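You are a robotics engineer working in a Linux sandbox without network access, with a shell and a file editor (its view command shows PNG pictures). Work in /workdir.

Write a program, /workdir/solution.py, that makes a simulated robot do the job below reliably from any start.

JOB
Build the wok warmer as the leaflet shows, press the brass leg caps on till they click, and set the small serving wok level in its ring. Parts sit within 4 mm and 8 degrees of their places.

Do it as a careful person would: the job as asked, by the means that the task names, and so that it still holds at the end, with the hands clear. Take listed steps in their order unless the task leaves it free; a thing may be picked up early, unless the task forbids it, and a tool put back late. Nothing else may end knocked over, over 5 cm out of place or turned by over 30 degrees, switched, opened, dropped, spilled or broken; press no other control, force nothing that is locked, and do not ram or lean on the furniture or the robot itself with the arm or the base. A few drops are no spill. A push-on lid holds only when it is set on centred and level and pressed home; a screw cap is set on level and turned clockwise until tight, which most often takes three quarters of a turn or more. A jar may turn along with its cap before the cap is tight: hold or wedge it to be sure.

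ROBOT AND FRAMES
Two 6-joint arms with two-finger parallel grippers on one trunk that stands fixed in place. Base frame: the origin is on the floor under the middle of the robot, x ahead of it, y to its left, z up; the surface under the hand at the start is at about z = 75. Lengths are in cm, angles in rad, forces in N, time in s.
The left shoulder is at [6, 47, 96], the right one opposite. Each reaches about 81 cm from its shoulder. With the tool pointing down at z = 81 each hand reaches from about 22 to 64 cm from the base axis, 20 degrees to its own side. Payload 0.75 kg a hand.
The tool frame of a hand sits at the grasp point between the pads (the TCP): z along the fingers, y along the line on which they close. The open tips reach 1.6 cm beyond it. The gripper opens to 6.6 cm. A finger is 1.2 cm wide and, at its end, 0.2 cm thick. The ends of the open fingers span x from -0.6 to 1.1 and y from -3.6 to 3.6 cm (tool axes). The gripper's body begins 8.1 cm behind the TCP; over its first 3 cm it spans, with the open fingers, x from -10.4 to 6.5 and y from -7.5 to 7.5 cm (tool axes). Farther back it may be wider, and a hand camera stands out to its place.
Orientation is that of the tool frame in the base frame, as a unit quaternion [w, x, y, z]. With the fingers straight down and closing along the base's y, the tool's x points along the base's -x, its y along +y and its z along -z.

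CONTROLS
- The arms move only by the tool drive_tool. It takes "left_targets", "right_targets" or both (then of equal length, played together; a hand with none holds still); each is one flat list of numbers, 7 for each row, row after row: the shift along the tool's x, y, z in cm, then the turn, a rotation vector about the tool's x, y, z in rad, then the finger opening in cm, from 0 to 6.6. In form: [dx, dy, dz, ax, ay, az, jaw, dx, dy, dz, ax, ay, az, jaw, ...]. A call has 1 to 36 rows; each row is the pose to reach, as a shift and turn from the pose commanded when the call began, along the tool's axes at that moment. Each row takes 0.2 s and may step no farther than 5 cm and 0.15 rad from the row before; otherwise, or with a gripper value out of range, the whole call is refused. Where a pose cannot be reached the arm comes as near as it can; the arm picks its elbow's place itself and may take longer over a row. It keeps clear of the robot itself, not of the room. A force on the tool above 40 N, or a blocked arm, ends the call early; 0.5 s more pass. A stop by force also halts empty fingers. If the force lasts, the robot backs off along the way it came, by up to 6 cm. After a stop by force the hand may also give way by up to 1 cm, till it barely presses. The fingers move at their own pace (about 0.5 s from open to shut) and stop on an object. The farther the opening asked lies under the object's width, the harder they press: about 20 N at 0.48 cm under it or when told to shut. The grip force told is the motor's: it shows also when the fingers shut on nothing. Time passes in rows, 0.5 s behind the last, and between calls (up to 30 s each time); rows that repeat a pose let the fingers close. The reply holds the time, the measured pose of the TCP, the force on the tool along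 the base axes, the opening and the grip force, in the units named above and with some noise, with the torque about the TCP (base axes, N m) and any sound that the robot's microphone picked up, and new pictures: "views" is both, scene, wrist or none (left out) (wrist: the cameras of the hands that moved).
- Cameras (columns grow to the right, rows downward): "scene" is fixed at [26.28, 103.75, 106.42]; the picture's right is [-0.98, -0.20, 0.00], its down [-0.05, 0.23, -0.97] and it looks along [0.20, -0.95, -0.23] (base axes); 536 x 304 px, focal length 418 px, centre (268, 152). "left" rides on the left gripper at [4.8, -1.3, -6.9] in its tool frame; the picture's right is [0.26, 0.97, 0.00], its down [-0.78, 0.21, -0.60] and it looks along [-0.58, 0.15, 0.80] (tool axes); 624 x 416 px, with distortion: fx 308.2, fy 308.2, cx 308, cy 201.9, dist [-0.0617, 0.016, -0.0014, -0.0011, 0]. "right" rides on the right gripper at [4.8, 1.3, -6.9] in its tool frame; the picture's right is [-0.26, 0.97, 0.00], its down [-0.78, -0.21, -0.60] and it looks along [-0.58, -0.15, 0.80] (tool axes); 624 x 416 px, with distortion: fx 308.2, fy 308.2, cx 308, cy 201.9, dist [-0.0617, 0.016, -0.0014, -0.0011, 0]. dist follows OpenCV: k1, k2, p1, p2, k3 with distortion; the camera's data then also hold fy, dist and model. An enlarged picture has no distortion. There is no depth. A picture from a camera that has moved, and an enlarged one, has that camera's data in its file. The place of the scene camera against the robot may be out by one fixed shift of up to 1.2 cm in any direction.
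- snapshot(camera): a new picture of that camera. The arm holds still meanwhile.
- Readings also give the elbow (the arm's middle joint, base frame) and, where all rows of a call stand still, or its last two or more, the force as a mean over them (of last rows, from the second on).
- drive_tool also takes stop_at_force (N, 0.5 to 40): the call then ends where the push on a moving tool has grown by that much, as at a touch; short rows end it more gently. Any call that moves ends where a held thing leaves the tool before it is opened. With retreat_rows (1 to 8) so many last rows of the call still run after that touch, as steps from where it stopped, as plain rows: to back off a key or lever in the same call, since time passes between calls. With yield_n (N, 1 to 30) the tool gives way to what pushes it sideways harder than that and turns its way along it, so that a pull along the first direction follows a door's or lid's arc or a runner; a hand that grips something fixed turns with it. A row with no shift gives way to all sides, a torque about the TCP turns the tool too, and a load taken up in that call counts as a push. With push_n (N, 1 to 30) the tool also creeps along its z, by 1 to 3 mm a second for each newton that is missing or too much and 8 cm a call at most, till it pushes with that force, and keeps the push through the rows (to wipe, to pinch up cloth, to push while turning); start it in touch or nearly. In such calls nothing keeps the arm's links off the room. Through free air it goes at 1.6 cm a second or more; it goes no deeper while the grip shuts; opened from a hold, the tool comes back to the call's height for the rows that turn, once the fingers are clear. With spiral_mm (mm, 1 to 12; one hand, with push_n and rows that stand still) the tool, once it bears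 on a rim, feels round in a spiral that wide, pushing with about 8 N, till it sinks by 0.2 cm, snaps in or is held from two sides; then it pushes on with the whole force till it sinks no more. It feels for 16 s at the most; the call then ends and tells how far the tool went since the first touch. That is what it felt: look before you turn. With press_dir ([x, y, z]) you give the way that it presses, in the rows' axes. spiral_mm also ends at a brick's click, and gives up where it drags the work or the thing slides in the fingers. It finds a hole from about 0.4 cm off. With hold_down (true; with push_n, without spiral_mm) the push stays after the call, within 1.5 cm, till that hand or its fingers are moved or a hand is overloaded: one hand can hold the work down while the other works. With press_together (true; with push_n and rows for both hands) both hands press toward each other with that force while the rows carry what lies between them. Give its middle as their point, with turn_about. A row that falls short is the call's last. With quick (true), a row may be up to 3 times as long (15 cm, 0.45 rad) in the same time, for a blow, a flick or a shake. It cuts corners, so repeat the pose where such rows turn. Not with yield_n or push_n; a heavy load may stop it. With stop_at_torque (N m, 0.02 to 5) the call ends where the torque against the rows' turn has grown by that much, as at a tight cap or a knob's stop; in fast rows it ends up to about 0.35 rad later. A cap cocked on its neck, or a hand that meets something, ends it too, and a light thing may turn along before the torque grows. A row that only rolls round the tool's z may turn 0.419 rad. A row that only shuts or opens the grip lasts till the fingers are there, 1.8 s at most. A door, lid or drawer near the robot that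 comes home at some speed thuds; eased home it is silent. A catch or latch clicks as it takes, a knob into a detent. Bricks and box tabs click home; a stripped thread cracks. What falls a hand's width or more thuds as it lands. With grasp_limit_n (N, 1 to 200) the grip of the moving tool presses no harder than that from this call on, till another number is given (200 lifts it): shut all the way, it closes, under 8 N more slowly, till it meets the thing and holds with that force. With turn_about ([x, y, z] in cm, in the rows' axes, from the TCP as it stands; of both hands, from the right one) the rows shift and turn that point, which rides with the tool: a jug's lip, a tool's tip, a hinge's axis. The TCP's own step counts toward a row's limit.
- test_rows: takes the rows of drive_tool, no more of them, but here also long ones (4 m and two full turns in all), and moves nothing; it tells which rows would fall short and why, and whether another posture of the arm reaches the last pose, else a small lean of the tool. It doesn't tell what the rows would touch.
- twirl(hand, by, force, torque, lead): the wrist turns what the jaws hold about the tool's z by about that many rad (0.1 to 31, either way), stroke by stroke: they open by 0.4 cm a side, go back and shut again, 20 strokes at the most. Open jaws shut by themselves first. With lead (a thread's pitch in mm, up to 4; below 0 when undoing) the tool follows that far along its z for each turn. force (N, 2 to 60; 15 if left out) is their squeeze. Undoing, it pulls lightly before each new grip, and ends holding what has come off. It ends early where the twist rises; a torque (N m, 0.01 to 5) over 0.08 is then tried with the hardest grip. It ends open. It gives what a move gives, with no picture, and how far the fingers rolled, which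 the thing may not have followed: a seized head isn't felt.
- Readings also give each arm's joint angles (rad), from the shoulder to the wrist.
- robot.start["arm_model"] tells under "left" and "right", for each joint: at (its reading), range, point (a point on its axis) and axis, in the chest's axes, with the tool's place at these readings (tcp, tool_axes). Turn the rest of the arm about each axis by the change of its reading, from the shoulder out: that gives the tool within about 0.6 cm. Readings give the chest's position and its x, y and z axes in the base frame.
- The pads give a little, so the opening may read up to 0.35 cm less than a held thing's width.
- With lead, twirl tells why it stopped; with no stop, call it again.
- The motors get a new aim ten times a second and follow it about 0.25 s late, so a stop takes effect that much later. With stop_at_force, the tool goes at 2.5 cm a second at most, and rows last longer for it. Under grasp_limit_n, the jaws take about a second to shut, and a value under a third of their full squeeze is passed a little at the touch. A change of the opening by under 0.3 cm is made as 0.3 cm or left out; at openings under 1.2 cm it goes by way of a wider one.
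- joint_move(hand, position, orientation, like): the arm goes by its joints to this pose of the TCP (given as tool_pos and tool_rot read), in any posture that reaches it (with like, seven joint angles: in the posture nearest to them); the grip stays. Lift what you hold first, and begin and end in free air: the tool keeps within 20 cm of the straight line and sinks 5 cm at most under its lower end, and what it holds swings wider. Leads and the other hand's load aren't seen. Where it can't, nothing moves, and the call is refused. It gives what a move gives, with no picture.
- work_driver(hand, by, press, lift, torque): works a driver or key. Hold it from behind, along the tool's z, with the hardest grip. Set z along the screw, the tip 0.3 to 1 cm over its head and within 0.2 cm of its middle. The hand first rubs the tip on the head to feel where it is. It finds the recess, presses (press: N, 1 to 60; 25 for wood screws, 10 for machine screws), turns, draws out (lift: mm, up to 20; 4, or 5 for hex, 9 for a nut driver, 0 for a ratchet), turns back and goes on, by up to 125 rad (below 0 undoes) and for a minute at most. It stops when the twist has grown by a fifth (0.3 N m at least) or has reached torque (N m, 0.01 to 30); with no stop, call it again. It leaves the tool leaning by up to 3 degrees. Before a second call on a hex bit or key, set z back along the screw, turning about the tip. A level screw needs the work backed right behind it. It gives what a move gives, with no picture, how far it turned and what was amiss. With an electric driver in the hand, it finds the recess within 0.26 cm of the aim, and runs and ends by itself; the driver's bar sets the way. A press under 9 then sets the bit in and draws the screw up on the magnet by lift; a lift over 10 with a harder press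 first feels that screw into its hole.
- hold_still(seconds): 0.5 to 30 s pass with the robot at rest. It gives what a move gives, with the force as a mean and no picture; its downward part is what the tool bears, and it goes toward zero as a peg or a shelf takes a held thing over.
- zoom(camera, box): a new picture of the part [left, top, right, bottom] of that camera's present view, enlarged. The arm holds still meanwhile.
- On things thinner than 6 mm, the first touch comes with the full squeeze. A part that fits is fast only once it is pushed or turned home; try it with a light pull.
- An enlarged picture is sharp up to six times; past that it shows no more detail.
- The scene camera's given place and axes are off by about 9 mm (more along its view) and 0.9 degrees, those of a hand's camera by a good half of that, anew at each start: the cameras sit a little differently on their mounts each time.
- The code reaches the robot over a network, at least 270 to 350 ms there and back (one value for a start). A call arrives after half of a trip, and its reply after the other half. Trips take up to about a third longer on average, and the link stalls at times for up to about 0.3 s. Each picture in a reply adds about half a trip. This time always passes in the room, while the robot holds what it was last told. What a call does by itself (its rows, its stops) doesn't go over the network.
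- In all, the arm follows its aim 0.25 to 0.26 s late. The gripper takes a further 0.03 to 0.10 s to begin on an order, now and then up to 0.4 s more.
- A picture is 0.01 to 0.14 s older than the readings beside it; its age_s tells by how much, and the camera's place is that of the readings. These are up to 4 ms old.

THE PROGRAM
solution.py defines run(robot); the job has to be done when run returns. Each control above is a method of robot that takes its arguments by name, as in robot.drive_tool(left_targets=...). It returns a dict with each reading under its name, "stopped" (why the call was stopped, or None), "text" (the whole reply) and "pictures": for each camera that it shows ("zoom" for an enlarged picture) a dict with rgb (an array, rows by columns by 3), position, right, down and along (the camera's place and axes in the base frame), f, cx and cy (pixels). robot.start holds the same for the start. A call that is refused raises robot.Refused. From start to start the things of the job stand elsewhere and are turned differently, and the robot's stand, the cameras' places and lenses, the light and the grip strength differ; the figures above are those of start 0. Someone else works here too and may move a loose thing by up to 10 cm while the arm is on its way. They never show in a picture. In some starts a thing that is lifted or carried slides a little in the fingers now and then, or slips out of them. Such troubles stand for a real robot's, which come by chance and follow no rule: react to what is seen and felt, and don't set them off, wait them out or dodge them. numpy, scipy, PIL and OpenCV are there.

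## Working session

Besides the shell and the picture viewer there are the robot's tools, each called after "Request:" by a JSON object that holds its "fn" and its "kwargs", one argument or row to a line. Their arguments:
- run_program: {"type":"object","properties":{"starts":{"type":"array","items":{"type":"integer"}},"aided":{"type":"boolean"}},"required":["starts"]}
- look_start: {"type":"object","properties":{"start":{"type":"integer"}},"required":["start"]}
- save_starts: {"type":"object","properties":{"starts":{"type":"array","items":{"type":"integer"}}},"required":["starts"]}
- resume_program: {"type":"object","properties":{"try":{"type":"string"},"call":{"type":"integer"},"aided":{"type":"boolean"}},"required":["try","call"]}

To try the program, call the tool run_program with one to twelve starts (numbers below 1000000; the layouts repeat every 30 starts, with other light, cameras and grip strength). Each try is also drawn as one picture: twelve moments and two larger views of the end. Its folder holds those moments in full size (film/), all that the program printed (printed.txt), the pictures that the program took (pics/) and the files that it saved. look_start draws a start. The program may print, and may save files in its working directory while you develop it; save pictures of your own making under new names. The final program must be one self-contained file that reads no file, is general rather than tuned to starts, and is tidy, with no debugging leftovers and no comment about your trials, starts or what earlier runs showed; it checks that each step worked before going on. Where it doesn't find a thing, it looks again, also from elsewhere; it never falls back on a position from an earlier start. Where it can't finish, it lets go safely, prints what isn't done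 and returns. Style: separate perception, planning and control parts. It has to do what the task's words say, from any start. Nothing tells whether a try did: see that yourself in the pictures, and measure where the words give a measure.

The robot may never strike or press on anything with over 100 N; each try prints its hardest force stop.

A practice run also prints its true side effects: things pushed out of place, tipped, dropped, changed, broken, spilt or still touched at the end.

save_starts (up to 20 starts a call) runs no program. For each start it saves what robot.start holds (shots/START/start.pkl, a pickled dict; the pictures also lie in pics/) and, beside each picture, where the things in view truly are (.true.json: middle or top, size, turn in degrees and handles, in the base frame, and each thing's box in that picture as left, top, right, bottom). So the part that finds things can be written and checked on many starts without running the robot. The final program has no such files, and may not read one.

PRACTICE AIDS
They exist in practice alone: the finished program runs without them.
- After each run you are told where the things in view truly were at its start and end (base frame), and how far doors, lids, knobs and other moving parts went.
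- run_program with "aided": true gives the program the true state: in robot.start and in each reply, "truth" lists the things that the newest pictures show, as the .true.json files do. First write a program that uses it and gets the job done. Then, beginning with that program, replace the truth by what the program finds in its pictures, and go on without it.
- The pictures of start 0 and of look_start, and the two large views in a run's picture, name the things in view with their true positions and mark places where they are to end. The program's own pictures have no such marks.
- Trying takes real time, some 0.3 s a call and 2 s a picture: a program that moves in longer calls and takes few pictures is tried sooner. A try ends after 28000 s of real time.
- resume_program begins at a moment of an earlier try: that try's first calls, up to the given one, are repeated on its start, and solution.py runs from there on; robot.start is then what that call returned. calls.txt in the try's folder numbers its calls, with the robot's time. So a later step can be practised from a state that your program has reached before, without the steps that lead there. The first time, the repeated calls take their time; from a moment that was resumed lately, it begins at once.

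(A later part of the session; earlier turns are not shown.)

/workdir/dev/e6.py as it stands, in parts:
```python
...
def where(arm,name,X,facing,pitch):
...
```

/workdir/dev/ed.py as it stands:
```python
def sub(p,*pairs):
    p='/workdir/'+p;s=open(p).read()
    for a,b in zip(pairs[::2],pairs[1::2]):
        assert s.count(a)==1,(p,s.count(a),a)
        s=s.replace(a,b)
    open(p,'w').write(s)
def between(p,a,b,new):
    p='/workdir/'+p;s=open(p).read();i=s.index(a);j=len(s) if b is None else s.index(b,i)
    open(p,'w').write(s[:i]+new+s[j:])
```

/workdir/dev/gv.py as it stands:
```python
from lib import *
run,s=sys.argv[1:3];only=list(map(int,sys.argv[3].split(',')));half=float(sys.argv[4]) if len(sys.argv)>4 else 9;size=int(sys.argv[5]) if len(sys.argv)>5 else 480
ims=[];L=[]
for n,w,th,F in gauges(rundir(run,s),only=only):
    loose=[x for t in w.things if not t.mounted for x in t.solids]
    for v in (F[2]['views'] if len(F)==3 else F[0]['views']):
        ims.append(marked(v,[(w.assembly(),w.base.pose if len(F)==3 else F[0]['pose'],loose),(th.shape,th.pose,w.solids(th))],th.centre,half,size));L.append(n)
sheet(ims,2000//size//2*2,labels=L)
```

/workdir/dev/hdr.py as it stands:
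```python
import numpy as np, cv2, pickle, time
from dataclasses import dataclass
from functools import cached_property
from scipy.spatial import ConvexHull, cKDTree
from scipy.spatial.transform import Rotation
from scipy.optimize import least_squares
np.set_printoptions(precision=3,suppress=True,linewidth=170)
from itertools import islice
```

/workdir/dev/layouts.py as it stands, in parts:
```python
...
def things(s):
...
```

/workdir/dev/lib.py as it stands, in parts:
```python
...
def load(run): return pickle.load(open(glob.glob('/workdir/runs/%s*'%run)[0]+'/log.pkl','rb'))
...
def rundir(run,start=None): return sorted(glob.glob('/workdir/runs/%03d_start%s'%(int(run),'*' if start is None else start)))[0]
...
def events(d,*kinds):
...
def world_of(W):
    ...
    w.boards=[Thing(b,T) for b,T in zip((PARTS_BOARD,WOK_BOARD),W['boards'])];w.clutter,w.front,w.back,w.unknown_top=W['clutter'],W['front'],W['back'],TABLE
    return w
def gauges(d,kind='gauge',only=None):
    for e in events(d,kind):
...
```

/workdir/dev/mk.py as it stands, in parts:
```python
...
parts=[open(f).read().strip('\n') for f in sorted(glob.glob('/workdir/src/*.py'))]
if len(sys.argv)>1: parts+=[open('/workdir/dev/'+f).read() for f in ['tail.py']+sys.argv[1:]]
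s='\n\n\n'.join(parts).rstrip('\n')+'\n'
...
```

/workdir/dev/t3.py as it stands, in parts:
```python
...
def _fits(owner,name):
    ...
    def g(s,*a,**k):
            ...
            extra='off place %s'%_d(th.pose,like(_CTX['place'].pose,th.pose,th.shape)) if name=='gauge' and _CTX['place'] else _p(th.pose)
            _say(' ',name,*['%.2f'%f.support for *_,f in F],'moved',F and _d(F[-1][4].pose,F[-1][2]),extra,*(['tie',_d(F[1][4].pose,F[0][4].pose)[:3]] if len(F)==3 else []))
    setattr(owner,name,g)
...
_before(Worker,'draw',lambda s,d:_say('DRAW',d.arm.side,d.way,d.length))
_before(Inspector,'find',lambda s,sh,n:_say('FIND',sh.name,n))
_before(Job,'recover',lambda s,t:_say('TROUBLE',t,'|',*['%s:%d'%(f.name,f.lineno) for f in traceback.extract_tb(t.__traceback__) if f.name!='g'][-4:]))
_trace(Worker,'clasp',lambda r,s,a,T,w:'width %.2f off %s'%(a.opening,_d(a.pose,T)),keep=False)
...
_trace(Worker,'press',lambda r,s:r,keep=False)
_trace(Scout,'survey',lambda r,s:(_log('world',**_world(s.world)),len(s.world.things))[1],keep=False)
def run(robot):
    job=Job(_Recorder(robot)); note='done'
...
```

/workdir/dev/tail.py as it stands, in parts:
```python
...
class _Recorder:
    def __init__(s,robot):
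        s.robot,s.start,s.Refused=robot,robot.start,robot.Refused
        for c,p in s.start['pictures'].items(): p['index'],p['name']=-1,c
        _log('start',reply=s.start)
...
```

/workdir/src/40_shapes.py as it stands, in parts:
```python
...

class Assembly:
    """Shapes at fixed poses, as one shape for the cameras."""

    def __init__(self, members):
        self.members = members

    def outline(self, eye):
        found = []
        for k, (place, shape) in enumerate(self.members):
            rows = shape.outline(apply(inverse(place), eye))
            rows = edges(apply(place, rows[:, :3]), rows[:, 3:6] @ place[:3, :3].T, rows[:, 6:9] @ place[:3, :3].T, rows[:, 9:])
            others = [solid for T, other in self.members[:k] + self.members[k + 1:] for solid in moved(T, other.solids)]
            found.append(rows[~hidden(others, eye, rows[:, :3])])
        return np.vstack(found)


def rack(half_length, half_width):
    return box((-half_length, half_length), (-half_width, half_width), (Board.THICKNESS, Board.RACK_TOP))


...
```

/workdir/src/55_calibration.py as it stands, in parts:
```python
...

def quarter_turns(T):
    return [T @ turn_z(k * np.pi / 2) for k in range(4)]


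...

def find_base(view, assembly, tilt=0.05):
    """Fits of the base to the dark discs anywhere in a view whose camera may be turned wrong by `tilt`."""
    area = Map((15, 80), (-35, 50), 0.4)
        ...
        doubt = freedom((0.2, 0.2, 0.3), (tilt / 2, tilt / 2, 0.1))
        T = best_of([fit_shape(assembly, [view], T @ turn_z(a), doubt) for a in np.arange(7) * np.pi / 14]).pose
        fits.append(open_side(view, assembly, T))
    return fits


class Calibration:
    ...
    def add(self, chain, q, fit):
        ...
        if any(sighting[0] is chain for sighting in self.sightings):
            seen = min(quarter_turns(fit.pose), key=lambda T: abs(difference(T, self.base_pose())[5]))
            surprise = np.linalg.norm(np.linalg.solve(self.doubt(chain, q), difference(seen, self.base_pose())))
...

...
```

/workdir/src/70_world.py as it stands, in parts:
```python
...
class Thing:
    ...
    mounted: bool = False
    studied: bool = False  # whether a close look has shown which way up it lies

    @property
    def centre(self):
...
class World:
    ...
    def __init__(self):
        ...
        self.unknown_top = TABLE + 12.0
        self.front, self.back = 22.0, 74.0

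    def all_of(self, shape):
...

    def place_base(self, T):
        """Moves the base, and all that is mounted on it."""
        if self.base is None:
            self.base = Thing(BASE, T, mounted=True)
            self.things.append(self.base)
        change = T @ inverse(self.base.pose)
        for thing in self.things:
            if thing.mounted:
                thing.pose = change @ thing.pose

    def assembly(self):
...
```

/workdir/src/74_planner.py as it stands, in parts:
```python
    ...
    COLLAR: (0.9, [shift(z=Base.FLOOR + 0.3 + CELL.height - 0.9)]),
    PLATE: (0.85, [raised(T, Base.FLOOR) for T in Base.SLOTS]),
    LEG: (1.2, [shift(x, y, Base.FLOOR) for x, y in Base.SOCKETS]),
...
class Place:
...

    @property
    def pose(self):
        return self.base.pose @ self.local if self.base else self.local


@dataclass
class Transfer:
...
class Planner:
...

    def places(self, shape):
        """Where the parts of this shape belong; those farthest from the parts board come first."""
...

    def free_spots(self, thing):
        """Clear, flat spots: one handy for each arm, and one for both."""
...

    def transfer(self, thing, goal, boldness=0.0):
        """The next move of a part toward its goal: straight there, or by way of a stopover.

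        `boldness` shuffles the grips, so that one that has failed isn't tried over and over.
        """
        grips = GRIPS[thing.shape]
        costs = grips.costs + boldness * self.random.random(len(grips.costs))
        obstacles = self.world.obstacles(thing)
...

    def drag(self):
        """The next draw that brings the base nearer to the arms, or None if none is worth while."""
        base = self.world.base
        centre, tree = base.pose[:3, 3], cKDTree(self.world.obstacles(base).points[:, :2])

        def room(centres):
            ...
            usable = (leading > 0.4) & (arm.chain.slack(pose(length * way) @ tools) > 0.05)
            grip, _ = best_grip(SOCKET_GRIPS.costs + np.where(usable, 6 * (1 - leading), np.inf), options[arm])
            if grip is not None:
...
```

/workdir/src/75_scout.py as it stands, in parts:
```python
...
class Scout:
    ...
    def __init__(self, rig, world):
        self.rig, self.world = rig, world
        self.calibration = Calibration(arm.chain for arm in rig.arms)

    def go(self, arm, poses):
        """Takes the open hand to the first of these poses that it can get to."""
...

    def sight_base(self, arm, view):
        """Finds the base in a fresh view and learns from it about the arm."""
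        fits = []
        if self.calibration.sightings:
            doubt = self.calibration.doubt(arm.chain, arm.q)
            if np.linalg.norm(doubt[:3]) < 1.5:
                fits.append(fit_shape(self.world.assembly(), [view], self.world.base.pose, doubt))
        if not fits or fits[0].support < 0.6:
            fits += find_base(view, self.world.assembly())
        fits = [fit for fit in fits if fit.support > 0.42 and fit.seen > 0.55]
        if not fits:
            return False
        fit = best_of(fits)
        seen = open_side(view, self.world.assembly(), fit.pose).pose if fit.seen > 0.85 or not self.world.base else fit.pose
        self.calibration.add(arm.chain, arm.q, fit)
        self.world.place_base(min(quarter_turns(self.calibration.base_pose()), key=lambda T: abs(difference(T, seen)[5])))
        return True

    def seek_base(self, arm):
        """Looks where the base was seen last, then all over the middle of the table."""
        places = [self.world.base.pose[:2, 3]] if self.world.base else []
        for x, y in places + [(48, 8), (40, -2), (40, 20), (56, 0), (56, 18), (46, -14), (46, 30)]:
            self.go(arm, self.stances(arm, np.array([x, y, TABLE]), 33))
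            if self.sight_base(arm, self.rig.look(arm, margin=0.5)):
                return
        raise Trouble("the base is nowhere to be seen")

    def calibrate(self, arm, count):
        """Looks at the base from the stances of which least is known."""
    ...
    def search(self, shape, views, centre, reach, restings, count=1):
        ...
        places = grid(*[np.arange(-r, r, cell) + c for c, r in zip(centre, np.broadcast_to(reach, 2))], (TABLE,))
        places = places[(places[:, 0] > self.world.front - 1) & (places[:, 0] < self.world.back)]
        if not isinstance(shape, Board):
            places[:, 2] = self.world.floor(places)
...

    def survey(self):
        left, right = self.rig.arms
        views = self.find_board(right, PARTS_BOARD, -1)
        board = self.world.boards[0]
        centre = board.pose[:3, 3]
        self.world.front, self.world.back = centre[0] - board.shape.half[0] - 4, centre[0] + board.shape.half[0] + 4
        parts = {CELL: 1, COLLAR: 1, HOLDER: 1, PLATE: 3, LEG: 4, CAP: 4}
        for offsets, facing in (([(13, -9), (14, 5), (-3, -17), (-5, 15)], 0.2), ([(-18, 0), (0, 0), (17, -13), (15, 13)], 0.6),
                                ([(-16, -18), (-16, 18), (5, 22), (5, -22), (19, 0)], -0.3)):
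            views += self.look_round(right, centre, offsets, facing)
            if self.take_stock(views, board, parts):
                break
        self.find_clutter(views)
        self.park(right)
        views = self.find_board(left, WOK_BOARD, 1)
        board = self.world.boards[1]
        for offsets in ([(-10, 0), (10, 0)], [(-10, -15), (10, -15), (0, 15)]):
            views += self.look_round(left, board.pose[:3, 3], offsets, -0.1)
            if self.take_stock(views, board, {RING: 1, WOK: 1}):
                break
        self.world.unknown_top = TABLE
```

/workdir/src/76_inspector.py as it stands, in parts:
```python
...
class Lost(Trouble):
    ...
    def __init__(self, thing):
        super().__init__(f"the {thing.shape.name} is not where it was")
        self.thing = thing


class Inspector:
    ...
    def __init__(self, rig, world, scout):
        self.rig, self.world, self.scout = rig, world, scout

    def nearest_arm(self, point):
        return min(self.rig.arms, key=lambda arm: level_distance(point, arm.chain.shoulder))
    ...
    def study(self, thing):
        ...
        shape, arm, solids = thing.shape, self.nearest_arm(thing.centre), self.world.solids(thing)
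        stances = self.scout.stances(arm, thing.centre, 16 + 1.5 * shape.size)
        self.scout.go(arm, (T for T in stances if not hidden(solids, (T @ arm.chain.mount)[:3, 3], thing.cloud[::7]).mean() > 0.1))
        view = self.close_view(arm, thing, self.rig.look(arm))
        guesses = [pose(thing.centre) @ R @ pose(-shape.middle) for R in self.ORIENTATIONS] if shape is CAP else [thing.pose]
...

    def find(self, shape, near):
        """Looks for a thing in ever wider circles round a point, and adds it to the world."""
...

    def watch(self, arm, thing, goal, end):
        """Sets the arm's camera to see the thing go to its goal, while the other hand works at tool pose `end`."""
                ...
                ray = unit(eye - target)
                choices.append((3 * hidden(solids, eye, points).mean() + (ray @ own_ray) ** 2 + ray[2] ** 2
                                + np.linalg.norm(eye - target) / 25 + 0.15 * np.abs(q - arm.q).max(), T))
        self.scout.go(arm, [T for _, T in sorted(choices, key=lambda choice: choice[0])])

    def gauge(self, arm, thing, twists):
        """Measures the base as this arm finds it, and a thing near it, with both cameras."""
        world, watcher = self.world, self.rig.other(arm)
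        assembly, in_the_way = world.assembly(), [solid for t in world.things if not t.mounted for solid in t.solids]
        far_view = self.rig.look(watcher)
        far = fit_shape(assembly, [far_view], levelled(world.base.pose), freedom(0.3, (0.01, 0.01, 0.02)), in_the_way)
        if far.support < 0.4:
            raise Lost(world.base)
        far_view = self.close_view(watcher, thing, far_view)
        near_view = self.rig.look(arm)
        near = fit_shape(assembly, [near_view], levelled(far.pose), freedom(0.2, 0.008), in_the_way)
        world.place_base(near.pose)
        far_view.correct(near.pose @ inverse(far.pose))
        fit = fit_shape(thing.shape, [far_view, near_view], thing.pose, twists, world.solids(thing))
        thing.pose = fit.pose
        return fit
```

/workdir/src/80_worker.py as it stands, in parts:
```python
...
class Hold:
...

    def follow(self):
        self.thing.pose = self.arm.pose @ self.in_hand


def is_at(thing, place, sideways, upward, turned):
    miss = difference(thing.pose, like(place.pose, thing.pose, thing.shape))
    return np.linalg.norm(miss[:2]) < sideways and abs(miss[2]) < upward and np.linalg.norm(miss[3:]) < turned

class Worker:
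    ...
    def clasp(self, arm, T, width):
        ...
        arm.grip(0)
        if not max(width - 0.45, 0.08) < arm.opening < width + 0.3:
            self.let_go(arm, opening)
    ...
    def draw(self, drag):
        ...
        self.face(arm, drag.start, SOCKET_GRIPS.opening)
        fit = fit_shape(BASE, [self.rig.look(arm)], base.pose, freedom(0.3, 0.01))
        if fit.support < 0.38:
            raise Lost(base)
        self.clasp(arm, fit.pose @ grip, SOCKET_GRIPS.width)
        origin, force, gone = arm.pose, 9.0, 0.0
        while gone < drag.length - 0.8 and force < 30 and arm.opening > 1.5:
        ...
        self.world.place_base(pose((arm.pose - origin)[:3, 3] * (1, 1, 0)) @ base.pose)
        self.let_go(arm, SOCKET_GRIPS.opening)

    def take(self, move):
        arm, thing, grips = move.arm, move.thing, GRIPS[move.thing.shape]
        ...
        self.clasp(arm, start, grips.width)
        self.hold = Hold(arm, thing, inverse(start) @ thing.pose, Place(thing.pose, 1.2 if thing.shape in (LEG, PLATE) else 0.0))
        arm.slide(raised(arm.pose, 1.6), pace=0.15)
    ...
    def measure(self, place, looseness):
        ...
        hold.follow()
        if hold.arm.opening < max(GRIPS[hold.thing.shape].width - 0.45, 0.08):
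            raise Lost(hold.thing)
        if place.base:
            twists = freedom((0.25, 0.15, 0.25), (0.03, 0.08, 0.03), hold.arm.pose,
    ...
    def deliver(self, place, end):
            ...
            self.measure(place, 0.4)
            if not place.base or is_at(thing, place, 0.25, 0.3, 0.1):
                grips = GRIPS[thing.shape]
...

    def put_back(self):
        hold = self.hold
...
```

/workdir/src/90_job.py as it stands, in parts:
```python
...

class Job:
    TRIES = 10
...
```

```bash
cd /workdir/dev && python - <<'EOF'
from ed import *
between('src/40_shapes.py','class Assembly:','def rack(','''class Assembly:
    """Shapes at fixed poses, as one shape for the cameras. Only the landmarks among them lend it their edges."""

    def __init__(self, members, landmarks):
        self.members, self.landmarks = members, landmarks

    def outline(self, eye):
        found = []
        for k, (place, shape) in enumerate(self.members):
            if shape in self.landmarks:
                rows = shape.outline(apply(inverse(place), eye))
                rows = edges(apply(place, rows[:, :3]), rows[:, 3:6] @ place[:3, :3].T, rows[:, 6:9] @ place[:3, :3].T, rows[:, 9:])
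                others = [solid for T, other in self.members[:k] + self.members[k + 1:] for solid in moved(T, other.solids)]
                found.append(rows[~hidden(others, eye, rows[:, :3])])
        return np.vstack(found)


''')
between('src/55_calibration.py','def quarter_turns(T):','def find_base(','''def quarter_near(T, other):
    """The quarter turn of T that is turned most like the other pose."""
    return max(T @ turns_about_z(4), key=lambda turned: turned[:3, 0] @ other[:3, 0])


def relief(view, T, solids):
    """For each side of the base at T, how uneven the picture is where a slot would be; NaN where that is hidden."""
    across = grid(np.linspace(-3.2, 3.2, 16), np.linspace(-0.7, 0.7, 5), (Base.SLOT_TOP,))
    found = np.full(4, np.nan)
    for k, points in enumerate(apply(T @ Base.SIDES, across)):
        shown = view.shows(points, solids).reshape(-1, 5).all(1)
        brightness = sample(view.colours(), view.project(points).reshape(-1, 5, 2)).mean(-1)
        if shown.sum() > 3:
            found[k] = np.median(np.abs(np.diff(brightness[shown], 2)).max(1))
    return found


''')
sub('src/55_calibration.py','''        T = best_of([fit_shape(assembly, [view], T @ turn_z(a), doubt) for a in np.arange(7) * np.pi / 14]).pose
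        fits.append(open_side(view, assembly, T))
''','''        fits.append(best_of([fit_shape(assembly, [view], T @ turn_z(yaw + a), doubt) for a in np.arange(-3, 4) * np.pi / 14]))
''','def find_base(view, assembly, tilt=0.05):','def find_base(view, assembly, yaw, tilt=0.05):',
'''"""Fits of the base to the dark discs anywhere in a view whose camera may be turned wrong by `tilt`."""''',
'''"""Fits of the base, turned near to `yaw`, to the dark discs in a view whose camera may be turned wrong by `tilt`."""''',
'seen = min(quarter_turns(fit.pose), key=lambda T: abs(difference(T, self.base_pose())[5]))','seen = quarter_near(fit.pose, self.base_pose())')
sub('src/70_world.py','''        if self.base is None:
            return BASE
        return Assembly([(inverse(self.base.pose) @ thing.pose, thing.shape) for thing in self.things if thing.mounted])
''','''        if self.base is None:
            return BASE
        return Assembly([(inverse(self.base.pose) @ thing.pose, thing.shape) for thing in self.things if thing.mounted], (BASE, RING))

    def fit_base(self, view, guess, twists):
        loose = [solid for thing in self.things if not thing.mounted for solid in thing.solids]
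        return fit_shape(self.assembly(), [view], guess, twists, loose)
''')
between('src/75_scout.py','    def sight_base(','    def seek_base(','''    def sight_base(self, arm, view):
        """Finds the base in a fresh view and learns from it about the arm."""
        world, fits = self.world, []
        believed = world.base.pose if world.base else np.eye(4)
        if self.calibration.sightings:
            doubt = self.calibration.doubt(arm.chain, arm.q)
            if np.linalg.norm(doubt[:3]) < 1.5:
                fits.append(world.fit_base(view, believed, doubt))
        if not fits or fits[0].support < 0.55:
            fits += find_base(view, world.assembly(), yaw_of(believed))
        fits = [fit for fit in fits if fit.support > 0.42 and fit.seen > 0.55]
        if not fits:
            return False
        fit = best_of(fits)
        self.calibration.add(arm.chain, arm.q, fit)
        world.place_base(quarter_near(self.calibration.base_pose(), believed))
        if not any(plate.mounted for plate in world.all_of(PLATE)):
            self.find_open_side(relief(view, quarter_near(fit.pose, world.base.pose), world.solids(world.base)))
        return True

    def find_open_side(self, seen):
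        """Turns the base so that its open side is the one that has looked most even."""
        self.relief = np.where(np.isnan(seen), self.relief, 0.6 * self.relief + 0.4 * seen)
        quarters = self.relief.argmin() - Base.OPEN
        self.relief = np.roll(self.relief, -quarters)
        self.world.place_base(self.world.base.pose @ turn_z(quarters * np.pi / 2))

''')
sub('src/75_scout.py','''        self.calibration = Calibration(arm.chain for arm in rig.arms)
''','''        self.calibration = Calibration(arm.chain for arm in rig.arms)
        self.relief = np.full(4, 0.2)
''')
EOF
cat sv.py | head -60
```

```text
from data import *
class FakeArm:
    def __init__(s,side,st): s.side=side;s.chain=Kinematics(side,st)
class FakeRig:
    def __init__(s,st): s.left,s.right=s.arms=(FakeArm('left',st),FakeArm('right',st))
def offline(s,verbose=True):
    E,T,b=dataset(s);st=pickle.load(open('/workdir/shots/%d/start.pkl'%s,'rb'));rig=FakeRig(st);w=World();sc=Scout(rig,w);w.place_base(b)
    V=[E[k] for k in E if k[0] in 'ab']+[E['c1'],E['c2']];t0=time.time()
    B=sc.search(PARTS_BOARD,V,(48,b[1,3]-28),16,PARTS_BOARD.standing())[0].pose;w.boards.append(Thing(PARTS_BOARD,on_table(*B[:2,3],yaw_of(B))));w.front,w.back=B[0,3]-21.5,B[0,3]+21.5
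    ok=sc.take_stock(V,w.boards[0],{CELL: 1, COLLAR: 1, HOLDER: 1, PLATE: 3, LEG: 4, CAP: 4});sc.find_clutter(V)
    V=[E['w0'],E['w1']];B=sc.search(WOK_BOARD,V,(B[0,3],b[1,3]+28),(5,16),WOK_BOARD.standing())[0].pose;w.boards.append(Thing(WOK_BOARD,on_table(*B[:2,3],yaw_of(B))))
    ok2=sc.take_stock(V,w.boards[1],{RING:1,WOK:1});w.unknown_top=TABLE
    off=b[:3,3]-true_pose([t for t in T if 'base' in t['name']][0])[1][:3,3];out=[]
    for th in w.things[1:]:
        c=[t for t in T if t['name'] in NAME and globals()[NAME[t['name']]] is th.shape];t=min(c,key=lambda t:np.linalg.norm(th.centre-t['centre']));e=th.centre-t['centre']
        dt=np.degrees(tilt_of(th.pose))-t['tilt'];dy=np.degrees(wrap(yaw_of(th.pose)-np.radians(t['yaw']),np.pi/2 if th.shape is RING else np.pi)) if th.shape in(RING,WOK,PLATE) else 0
        if np.linalg.norm(e[:2])>1.1 or abs(e[2])>.4 or abs(dt)>6 or abs(dy)>4: out.append('%s at %s err %s dtilt %.0f dyaw %.0f'%(th.shape.name,th.centre.round(1),e.round(1),dt,dy))
    if verbose: print(s,ok,ok2,len(w.things),'clutter',len(w.clutter)//2,w.clutter[:,1].max(initial=-99)-w.boards[0].pose[1,3],'%.0fs'%(time.time()-t0),out,flush=True)
    return rig,w
if __name__=='__main__':
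    for s in map(int,sys.argv[1].split(',')):
        rig,w=offline(s)
        pickle.dump(dict(things=[([k for k,v in globals().items() if v is t.shape][0],t.pose) for t in w.things],boards=[b.pose for b in w.boards],clutter=w.clutter,front=w.front,back=w.back),open('world_%d.pkl'%s,'wb'))
```

```bash
cd /workdir/dev && grep -v " add " ../runs/017_start11/log.txt | sed 's/ cpu.*//; s/  */ /g' | cut -c1-150 | sed -n 9,32p
cat > tr.py <<'EOF'
from lib import *
# prints the true moves of things between pictures
d=rundir(sys.argv[1],sys.argv[2]);last={};pat=sys.argv[3] if len(sys.argv)>3 else ''
for kind,n,e in events(d,'call','start'):
    r=e['reply']
    if not r.get('pictures') or 'truth' not in r: continue
    for t in r['truth']:
        if pat not in t['name']: continue
        L=last.setdefault(t['name'],[]);c=np.array(t['centre'])
        if not any(np.linalg.norm(c-x)<.45 for x in L):
            if kind!='start': print(n,'%.0fs'%r['t'],t['name'],c,t['yaw'],t['tilt'])
            L.append(c)
EOF
python tr.py 17 11 holder
```

```text
[141 389s] gauge 0.43 0.53 0.61 moved [-0.01 -0.01 0.12 0.38 -0.09 0. ] off place [-0.11 0.2 3.16 -0.21 -0.26 0. ] tie [-0.08 -0.3 -0.06]
[145 394s] gauge 0.43 0.47 0.63 moved [-0.05 -0.05 -0.02 -0.33 0.2 -0. ] off place [-0.24 -0. 1.64 -0.54 0.18 -0. ] tie [-0.05 -0.11 0.08]
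[150 400s] seat True hand off [0.04 0.03 0.08] force [1.5 2.7 5.8]
[151 402s] gauge 0.37 moved [ 0.05 0.1 -0.01 -0.17 0.17 0.21] off place [ 0.04 0.03 0.08 0.22 -0.08 -0. ]
[151 402s] TROUBLE the base is not where it was | mount:2187 deliver:2112 measure:2065 gauge:1929
[160 419s] seat True hand off [-0.03 -0.14 0.01] force [-3.7 -4.2 7.9]
[166 435s] TAKE burner holder right xyz [ 42.11 -17.5 76.02] tilt 0.3 yaw -0.3 pitch 30/30 cost 3.3 to xyz [46.42 7.67 76. ] tilt 0.0 yaw 171.3
[169 442s] inspect 0.18 moved [ 0.45 0.53 0.19 -0.01 -0.2 0.03] xyz [ 42.11 -17.5 76.02] tilt 0.3 yaw -0.3
[169 442s] TROUBLE the burner holder is not where it was | mount:2186 take:2049 inspect:1866
[169 442s] FIND burner holder [ 42.1 -17.5 77.32]
[180 468s] study 0.64 moved [ 0.03 -0.04 0.04 -0.41 -0.46 -0.01] xyz [ 37.41 -18.04 75.99] tilt 0.7 yaw -0.0
[180 468s] TAKE burner holder right xyz [ 37.41 -18.04 75.99] tilt 0.7 yaw -0.0 pitch 40/40 cost 3.7 to xyz [46.42 7.67 76. ] tilt 0.0 yaw 171.3
[184 479s] inspect 0.72 moved [-0.1 0.08 -0.03 -0.14 0.48 0.01] xyz [ 37.31 -17.96 75.96] tilt 0.2 yaw 0.0
[191 489s] clasp width 5.54 off [ 0.06 -0.05 -0.01 -0.19 -0.15 0.16]
[198 511s] gauge 0.61 0.49 0.70 moved [-0.01 -0.07 -0.03 -0.37 -0.08 0.01] off place [-0.03 -0.07 3.14 -0.49 -0.11 -0. ] tie [-0.07 -0.18 0.01]
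[202 516s] gauge 0.64 0.53 0.70 moved [ 0.01 0.01 -0.02 -0.03 0.13 0. ] off place [-0.08 -0.03 1.14 -0.4 0.56 0. ] tie [-0.05 -0.19 0.06]
[206 521s] seat True hand off [ 0.07 -0.03 0.1 ] force [-1.5 -0.5 1.8]
[208 524s] gauge 0.57 0.42 0.61 moved [ 0.01 0.01 0.01 0.1 -0.06 0. ] off place [ 0.07 -0.02 0.13 0.56 -0.28 -0. ] tie [-0.11 -0.21 0.03]
[213 531s] gauge 0.56 0.45 0.57 moved [-0.03 0.06 -0.02 -0.44 0.26 0. ] off place [ 0.04 -0. 0.13 -0.13 -0.03 -0. ] tie [-0.07 -0.16 0.03]
[213 531s] TAKE fuel cell right xyz [ 42.1 -26.26 76.28] tilt 2.2 yaw 0.0 pitch 28/30 cost 3.3 to xyz [46.4 7.58 76.32] tilt 0.3 yaw 171.3
[217 545s] inspect 0.77 moved [ 0.13 -0.23 -0.5 -0.19 0.13 0.11] xyz [ 42.23 -26.5 75.79] tilt 2.0 yaw 0.1
[224 554s] clasp width 4.82 off [-0.01 -0.05 -0.04 -0.48 0.22 0.31]
[231 577s] gauge 0.52 0.49 0.51 moved [-0.11 -0.13 0.32 0.82 -0.63 0.01] off place [-0.26 -0.15 4.74 0.42 -1.09 -0. ] tie [ 0. -0.09 0.09]
[235 582s] gauge 0.55 0.48 0.55 moved [-0.02 0.02 -0.09 1.65 -0.04 0.03] off place [-0.14 0.29 3.25 2. 0.11 -0.01] tie [-0.03 -0.1 0.06]
140 387s burner holder [45.5  7.7 80.4] 7.0 1
144 392s burner holder [45.4  7.5 78.8] 7.0 1
151 402s burner holder [45.7  7.5 77.3] 7.0 0
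169 442s burner holder [ 36.5 -18.1  77.2] -91.0 0
201 515s burner holder [45.6  7.5 78.3] 51.0 1
```

```bash
cd /workdir/dev && python - <<'EOF'
from ed import *
sub('src/70_world.py','''    studied: bool = False  # whether a close look has shown which way up it lies
''','''    studied: bool = False  # whether a close look has shown which way up it lies
    lost: bool = False  # whether it has turned out not to be at its pose
''',
'''        self.front, self.back = 22.0, 74.0
''','''        self.front, self.back, self.right, self.left = 22.0, 74.0, -65.0, 65.0
''',
'''    def place_base(self, T):''','''    def loose(self, shape):
        return [thing for thing in self.all_of(shape) if not thing.mounted]

    def contains(self, points):
        return ((points[:, :2] > (self.front - 1, self.right)) & (points[:, :2] < (self.back, self.left))).all(1)

    def place_base(self, T):''',
'''        change = T @ inverse(self.base.pose)
''','''        change, self.base.lost = T @ inverse(self.base.pose), False
''')
sub('src/74_planner.py','''        centre, tree = base.pose[:3, 3], cKDTree(self.world.obstacles(base).points[:, :2])
''','''        centre, points = base.pose[:3, 3], self.world.obstacles(base).points
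        tree = cKDTree(points[level_distance(points, centre) > Base.RADIUS - 0.5, :2])
''','PLATE: (0.85, [','PLATE: (1.06, [')
sub('src/75_scout.py','''        places = places[(places[:, 0] > self.world.front - 1) & (places[:, 0] < self.world.back)]
''','''        places = places[self.world.contains(places)]
''')
between('src/75_scout.py','    def survey(self):',None,'''    def survey(self):
        """Finds the boards and all parts but the caps; gives the views of the parts board."""
        (left, right), world = self.rig.arms, self.world
        views = self.find_board(right, PARTS_BOARD, -1)
        board = world.boards[0]
        centre, (length, width) = board.pose[:3, 3], board.shape.half
        world.front, world.back, world.right = centre[0] - length - 4, centre[0] + length + 4, centre[1] - width - 14
        for offsets, facing in (([(13, -9), (14, 5), (-3, -17), (-5, 15)], 0.2), ([(-18, 0), (0, 0), (17, -13), (15, 13)], 0.6),
                                ([(-16, -18), (-16, 18), (5, 22), (5, -22), (19, 0)], -0.3)):
            views += self.look_round(right, centre, offsets, facing)
            if self.take_stock(views, board, {CELL: 1, COLLAR: 1, HOLDER: 1, PLATE: 3, LEG: 4}):
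                break
        self.find_clutter(views)
        self.park(right)
        wok_views = self.find_board(left, WOK_BOARD, 1)
        board = world.boards[1]
        world.left = board.pose[1, 3] + board.shape.half[1] + 8
        for offsets in ([(-10, 0), (10, 0)], [(-10, -15), (10, -15), (0, 15)]):
            wok_views += self.look_round(left, board.pose[:3, 3], offsets, -0.1)
            if self.take_stock(wok_views, board, {RING: 1, WOK: 1}):
                break
        world.unknown_top = TABLE
        return views
''')
sub('src/76_inspector.py','''        self.thing = thing
''','''        thing.lost = True
''','''        self.rig, self.world, self.scout = rig, world, scout
''','''        self.rig, self.world, self.scout = rig, world, scout
        self.tie = np.zeros(6)  # where the working arm finds the base, from where the watching arm does
''','''        stances = self.scout.stances(arm, thing.centre, 16 + 1.5 * shape.size)
''','''        stances = self.scout.stances(arm, thing.centre, 16 + 1.5 * shape.size)
        self.scout.park(self.rig.other(arm))
''')
between('src/76_inspector.py','    def find(self','    def watch(','''    def confirm(self, shape, views, near, reach, count):
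        """Adds what the views suggest and a close look bears out, until the world has `count` things of this shape."""
        missing = count - len(self.world.all_of(shape))
        for thing in self.scout.search(shape, views, near[:2], reach, shape.restings(), missing + 2):
            if len(self.world.all_of(shape)) < count:
                self.world.things.append(thing)
                if not self.study(thing):
                    self.world.things.remove(thing)
        return len(self.world.all_of(shape)) >= count

    def find(self, shape, near, count):
        """Looks in ever wider circles round a point until the world has `count` things of this shape."""
        world, views = self.world, []
        for reach, offsets in ((14, [(-7, -6), (-7, 6), (6, -6), (6, 6)]), (32, grid((-16, 0, 16), (-20, 0, 20))),
                               (70, grid((-12, 10), (-56, -38, 38, 56)))):
            spots = np.clip(near[:2] + np.array(offsets), (world.front + 4, world.right + 6), (world.back - 6, world.left - 6))
            for spot in sorted(np.unique(spots, axis=0), key=lambda spot: spot[1]):
                arm = self.nearest_arm(spot)
                self.scout.park(self.rig.other(arm))
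                views.append(self.scout.look_at(arm, (*spot, TABLE + 1), 28))
            if self.confirm(shape, views, near, reach, count):
                return
        raise Trouble(f"a {shape.name} is nowhere to be seen")

''')
sub('src/76_inspector.py','''                choices.append((3 * hidden(solids, eye, points).mean() + (ray @ own_ray) ** 2 + ray[2] ** 2
                                + np''','''                choices.append((3 * hidden(solids, eye, points).mean() + (ray @ own_ray) ** 2 + ray[2] ** 2
                                + (abs(ray @ end[:3, 1]) - 0.5) ** 2 + np''',
'''key=lambda choice: choice[0])])
''','''key=lambda choice: choice[0])])
        self.tie = np.zeros(6)
''')
between('src/76_inspector.py','    def gauge(self',None,'''    def gauge(self, arm, thing, twists):
        """Measures the base as this arm finds it, and a thing near it, with both cameras."""
        world, watcher = self.world, self.rig.other(arm)
        far_view = self.rig.look(watcher)
        far = world.fit_base(far_view, levelled(twisted(world.base.pose, -self.tie)), freedom(0.3, (0.01, 0.01, 0.02)))
        if far.support < 0.35:
            raise Lost(world.base)
        far_view = self.close_view(watcher, thing, far_view)
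        near_view = self.rig.look(arm)
        near = world.fit_base(near_view, twisted(far.pose, self.tie), freedom(0.25, 0.008))
        if near.support > 0.3:
            self.tie = difference(near.pose, far.pose)
        world.place_base(twisted(far.pose, self.tie))
        far_view.correct(world.base.pose @ inverse(far.pose))
        fit, wide = (fit_shape(thing.shape, [far_view, near_view], thing.pose, k * twists, world.solids(thing)) for k in (1, 4))
        fit = wide if wide.support > fit.support + 0.04 else fit
        thing.pose = fit.pose
        return fit
''')
sub('src/80_worker.py','''    def follow(self):
        self.thing''','''    @property
    def is_tight(self):
        return fits_grip(self.arm, GRIPS[self.thing.shape].width)

    def follow(self):
        self.thing''','''def is_at(''','''def fits_grip(arm, width):
    """Whether the fingers stand as they do on something this wide."""
    return max(width - 0.45, 0.08) < arm.opening < width + 0.3


def is_at(''','if not max(width - 0.45, 0.08) < arm.opening < width + 0.3:','if not fits_grip(arm, width):',
'''        if hold.arm.opening < max(GRIPS[hold.thing.shape].width - 0.45, 0.08):
            raise Lost(hold.thing)
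''','''        if not hold.is_tight:
            raise Trouble(f"the {hold.thing.shape.name} has slipped")
''','''fit = fit_shape(BASE, [self.rig.look(arm)], base.pose, freedom(0.3, 0.01))''','''fit = self.world.fit_base(self.rig.look(arm), base.pose, freedom(0.3, 0.01))''',
'is_at(thing, place, 0.25, 0.3, 0.1)','is_at(thing, place)',
'''def is_at(thing, place, sideways, upward, turned):
    miss = difference(thing.pose, like(place.pose, thing.pose, thing.shape))
    return np.linalg.norm(miss[:2]) < sideways and abs(miss[2]) < upward and np.linalg.norm(miss[3:]) < turned''',
'''def is_at(thing, place):
    miss = difference(thing.pose, like(place.pose, thing.pose, thing.shape))
    return np.linalg.norm(miss[:2]) < 0.42 and abs(miss[2]) < 0.33 and np.linalg.norm(miss[3:]) < 0.11''',
'1.2 if thing.shape in (LEG, PLATE) else 0.0','1.2 * (thing.shape in (LEG, PLATE))')
between('src/90_job.py','class Job:',None,'''class Unfinished(Exception):
    """A step has failed time after time."""


class Job:
    TRIES = 10

    def __init__(self, robot):
        self.rig, self.world = Rig(robot), World()
        self.scout = Scout(self.rig, self.world)
        self.inspector = Inspector(self.rig, self.world, self.scout)
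        self.planner = Planner(self.rig, self.world)
        self.worker = Worker(self.rig, self.world, self.scout, self.inspector)
        self.setbacks = 0

    def persist(self, step, *arguments):
        """Repeats a step until it has gone through, each time setting right first what the last try has left."""
        for self.setbacks in range(self.TRIES):
            try:
                self.set_right()
                return step(*arguments)
            except (Trouble, self.rig.robot.Refused) as trouble:
                reason = self.note(trouble)
        raise Unfinished(reason)

    def note(self, trouble):
        return str(trouble)

    def set_right(self):
        """Empties the hands and finds what is lost."""
        world = self.world
        if self.worker.hold:
            self.worker.get_rid()
        if world.base and world.base.lost:
            self.calibrate(self.inspector.nearest_arm(world.base.centre), 0)
        for thing in [thing for thing in world.things if thing.lost]:
            world.things.remove(thing)
            self.inspector.find(thing.shape, thing.centre, len(world.all_of(thing.shape)) + 1)

    def calibrate(self, arm, count):
        self.scout.park(self.rig.other(arm))
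        self.scout.calibrate(arm, count)

    def survey(self):
        self.scout.park(self.rig.left)
        self.world.forget_parts()
        views, centre = self.scout.survey(), self.world.boards[0].centre
        if not self.inspector.confirm(CAP, views, centre, PARTS_BOARD.half + 11, 4):
            self.inspector.find(CAP, centre, 4)

    def bring_base_near(self):
        for _ in range(4):
            drag = self.planner.drag(self.setbacks)
            if drag is None or self.setbacks > 3:
                return
            self.worker.draw(drag)
            self.scout.seek_base(drag.arm)

    def get_ready(self):
        left, right = self.rig.arms
        for arm, count in ((left, 8), (right, 7), (left, 0)):
            self.persist(self.calibrate, arm, count)
        self.persist(self.survey)
        self.persist(self.bring_base_near)
        for arm, count in ((left, 0), (right, 4)):
            self.persist(self.calibrate, arm, count)

    def next_move(self, shape, place):
        if not self.world.loose(shape):
            self.inspector.find(shape, self.world.boards[shape in (RING, WOK)].centre, len(self.world.all_of(shape)) + 1)
        for thing in self.world.loose(shape):
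            if not thing.studied and tilt_of(thing.pose) > 0.1 and not self.inspector.study(thing):
                raise Lost(thing)
        moves = [self.planner.transfer(thing, place, self.setbacks) for thing in self.world.loose(shape)]
        if not any(moves):
            raise Trouble(f"no hand can bring a {shape.name} to its place")
        return min(filter(None, moves), key=lambda move: move.cost)

    def mount(self, shape, place):
        for _ in range(3):
            move = self.next_move(shape, place)
            self.worker.take(move)
            self.worker.deliver(move.place, move.end)
            if move.place is place:
                return self.worker.check(move)
        raise Trouble(f"the {shape.name} gets no nearer to its place")

    def build(self):
        for shape in DESIGN:
            for place in self.planner.places(shape):
                if self.planner.is_vacant(place, shape):
                    self.persist(self.mount, shape, place)

    def finish(self):
        for arm in self.rig.arms:
            self.scout.park(arm)


def run(robot):
    job = Job(robot)
    job.get_ready()
    job.build()
    job.finish()
''')
sub('src/70_world.py','''    def contains(self''','''    def forget_parts(self):
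        self.things, self.boards, self.unknown_top = [self.base], [], TABLE + 12.0

    def contains(self''')
sub('src/74_planner.py','''    def free_spots(self''','''    def is_vacant(self, place, shape):
        return all(level_distance(place.pose[:3, 3], thing.pose[:3, 3]) > 1.5 for thing in self.world.all_of(shape) if thing.mounted)

    def free_spots(self''',
'def transfer(self, thing, goal, boldness=0.0):','def transfer(self, thing, goal, setbacks=0):',
'''`boldness` shuffles the grips, so that one that has failed isn't tried over and over.''','''After setbacks the grips are shuffled, so that one that has failed isn't tried over and over.''',
'grips.costs + boldness * self.random.random(len(grips.costs))','self.shuffled(grips, setbacks)',
'''    def places(self, shape):''','''    def shuffled(self, grips, setbacks):
        return grips.costs + 0.5 * setbacks * self.random.random(len(grips.costs))

    def places(self, shape):''',
'def drag(self):','def drag(self, setbacks=0):','best_grip(SOCKET_GRIPS.costs + np','best_grip(self.shuffled(SOCKET_GRIPS, setbacks) + np')
between('src/80_worker.py','    def put_back(self):',None,'''    def check(self, move):
        """Makes sure that the part has stayed in its place without the hand."""
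        thing = move.thing
        fit = self.inspector.gauge(move.arm, thing, freedom(0.15, 0.03))
        if fit.support < 0.3:
            raise Lost(thing)
        if not is_at(thing, move.place):
            raise Trouble(f"the {thing.shape.name} has not stayed in its place")
        thing.pose, thing.mounted = like(move.place.pose, thing.pose, thing.shape), True

    def get_rid(self):
        """Empties the hand: the part goes back to where it came from, unless it has slipped out."""
        hold = self.hold
        hold.follow()
        hold.arm.relax()
        self.leave(hold.arm, UP, 3.0)
        if hold.is_tight:
            self.deliver(hold.origin, like(hold.origin.pose, hold.origin.pose, hold.thing.shape) @ inverse(hold.in_hand))
        else:
            self.hold, hold.thing.lost = None, True
''')
sub('src/80_worker.py','''        self.clasp(arm, fit.pose @ grip, SOCKET_GRIPS.width)
''','''        self.clasp(arm, fit.pose @ grip, SOCKET_GRIPS.width)
''','''        self.let_go(arm, SOCKET_GRIPS.opening)

    def take''','''        base.lost = True
        self.let_go(arm, SOCKET_GRIPS.opening)

    def take''')
sub('dev/t3.py',"_before(Inspector,'find',lambda s,sh,n:_say('FIND',sh.name,n))","_before(Inspector,'find',lambda s,sh,n,c:_say('FIND',sh.name,n,c))","_before(Job,'recover'","_before(Job,'note'",
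"if len(F)==3 else []","if len(F)==4 else []","F and _d(F[-1][4].pose,F[-1][2])","F and _d(th.pose if len(F)!=1 or name!='gauge' else F[0][4].pose,F[-1][2])",
"_trace(Scout,'survey'","_trace(Job,'survey'",
"front=w.front,back=w.back)","front=w.front,back=w.back,right=w.right,left=w.left)")
between('dev/t3.py','def run(robot):',None,'''def _save(job,name):
    c=job.scout.calibration
    pickle.dump(dict(world=_world(job.world),studied=[t.studied for t in job.world.things],cal=(c.state,c.prior,c.covariance,[(s[0].side,*s[1:]) for s in c.sightings]),
        arms=[(a.aim,a.way,a.jaw,a.chain.given_mount,a.chain.shoulder) for a in job.rig.arms],relief=job.scout.relief,start=_plain({k:v for k,v in job.rig.robot.start.items() if k!='truth'})),open(name,'wb'))
def _load(robot,name):
    S=pickle.load(open(name,'rb'));now=robot.start;robot.start=S['start'];job=Job(robot);w=job.world;W=S['world'];G=globals()
    w.things=[Thing(G[n],T,m,st) for (n,T,m),st in zip(W['things'],S['studied'])];w.base=w.things[0];w.boards=[Thing(b,T) for b,T in zip((PARTS_BOARD,WOK_BOARD),W['boards'])]
    for k in('clutter','front','back','right','left'): setattr(w,k,W[k])
    w.unknown_top=TABLE;c=job.scout.calibration;c.state,c.prior,c.covariance=S['cal'][:3];c.sightings=[(getattr(job.rig,s[0]).chain,*s[1:]) for s in S['cal'][3]];job.scout.relief=S['relief']
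    for k,(a,v) in enumerate(zip(job.rig.arms,S['arms'])): a.aim,a.way,a.jaw=v[:3];a.chain.set_errors(c.state[18*k:18*k+18]);a.read(now)
    return job
def _mark(s,shape,place):
    if not s.worker.hold: _save(s,'state_%d.pkl'%_STATE['n']); _say('STATE',shape.name)
_before(Job,'mount',_mark)
_RESUME=None
def run(robot):
    robot=_Recorder(robot); note='done'
    job=_load(robot,_RESUME) if _RESUME else Job(robot)
    try:
        if not _RESUME: job.get_ready()
        job.build(); job.finish()
    except Exception: note=traceback.format_exc()[-200:]; _say(traceback.format_exc())
    _log('end',world=_world(job.world))
    print(note,sum(t.mounted for t in job.world.things),'cpu %.0f'%time.process_time())
''')
sub('dev/tail.py',"s.start['pictures'].items()","s.start.get('pictures',{}).items()")
sub('dev/mk.py',"if len(sys.argv)>1: parts+=[open('/workdir/dev/'+f).read() for f in ['tail.py']+sys.argv[1:]]",
"if len(sys.argv)>1: parts+=[open('/workdir/dev/'+f).read() for f in ['tail.py']+sys.argv[1:2]]+sys.argv[2:]")
sub('dev/lib.py',"    return w\ndef gauges","    w.right,w.left=W.get('right',-65),W.get('left',65)\n    return w\ndef gauges")
sub('dev/gv.py','len(F)==3 else F[0][\'views\']','len(F)>=3 else F[0][\'views\']','if len(F)==3 else F[0][\'pose\']','if len(F)>=3 else F[0][\'pose\']')
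EOF
cd /workdir && python dev/mk.py t3.py && python -m pyflakes solution.py 2>/dev/null | head; cd dev && python pl2.py 0,25
```

```text
2429 lines
0 holder:L10/10(2) cell:L34/30(3) collar:R33/30(4) plate:L50/50(7) R30/30(23)>L0/0(1) R30/30(2) leg:L50/50(4) R40/40(2) R30/30(2) R30/30(2) ring:L0/0(2) cap:L20/20(3) R30/30(4) L20/20(4) R45/45(33)>R40/50(6) wok:L27/28(2) 37s
25 holder:R11/10(2) cell:R10/10(2) collar:R8/10(3) plate:R10/10(22)>L0/0(1) R10/10(1) R0/0(1) leg:R30/30(2) R20/20(1) R10/10(1) R20/20(2) ring:L0/0(1) cap:R30/30(4) R20/20(4) R0/0(3) FAIL wok:L28/28(2) 27s
```

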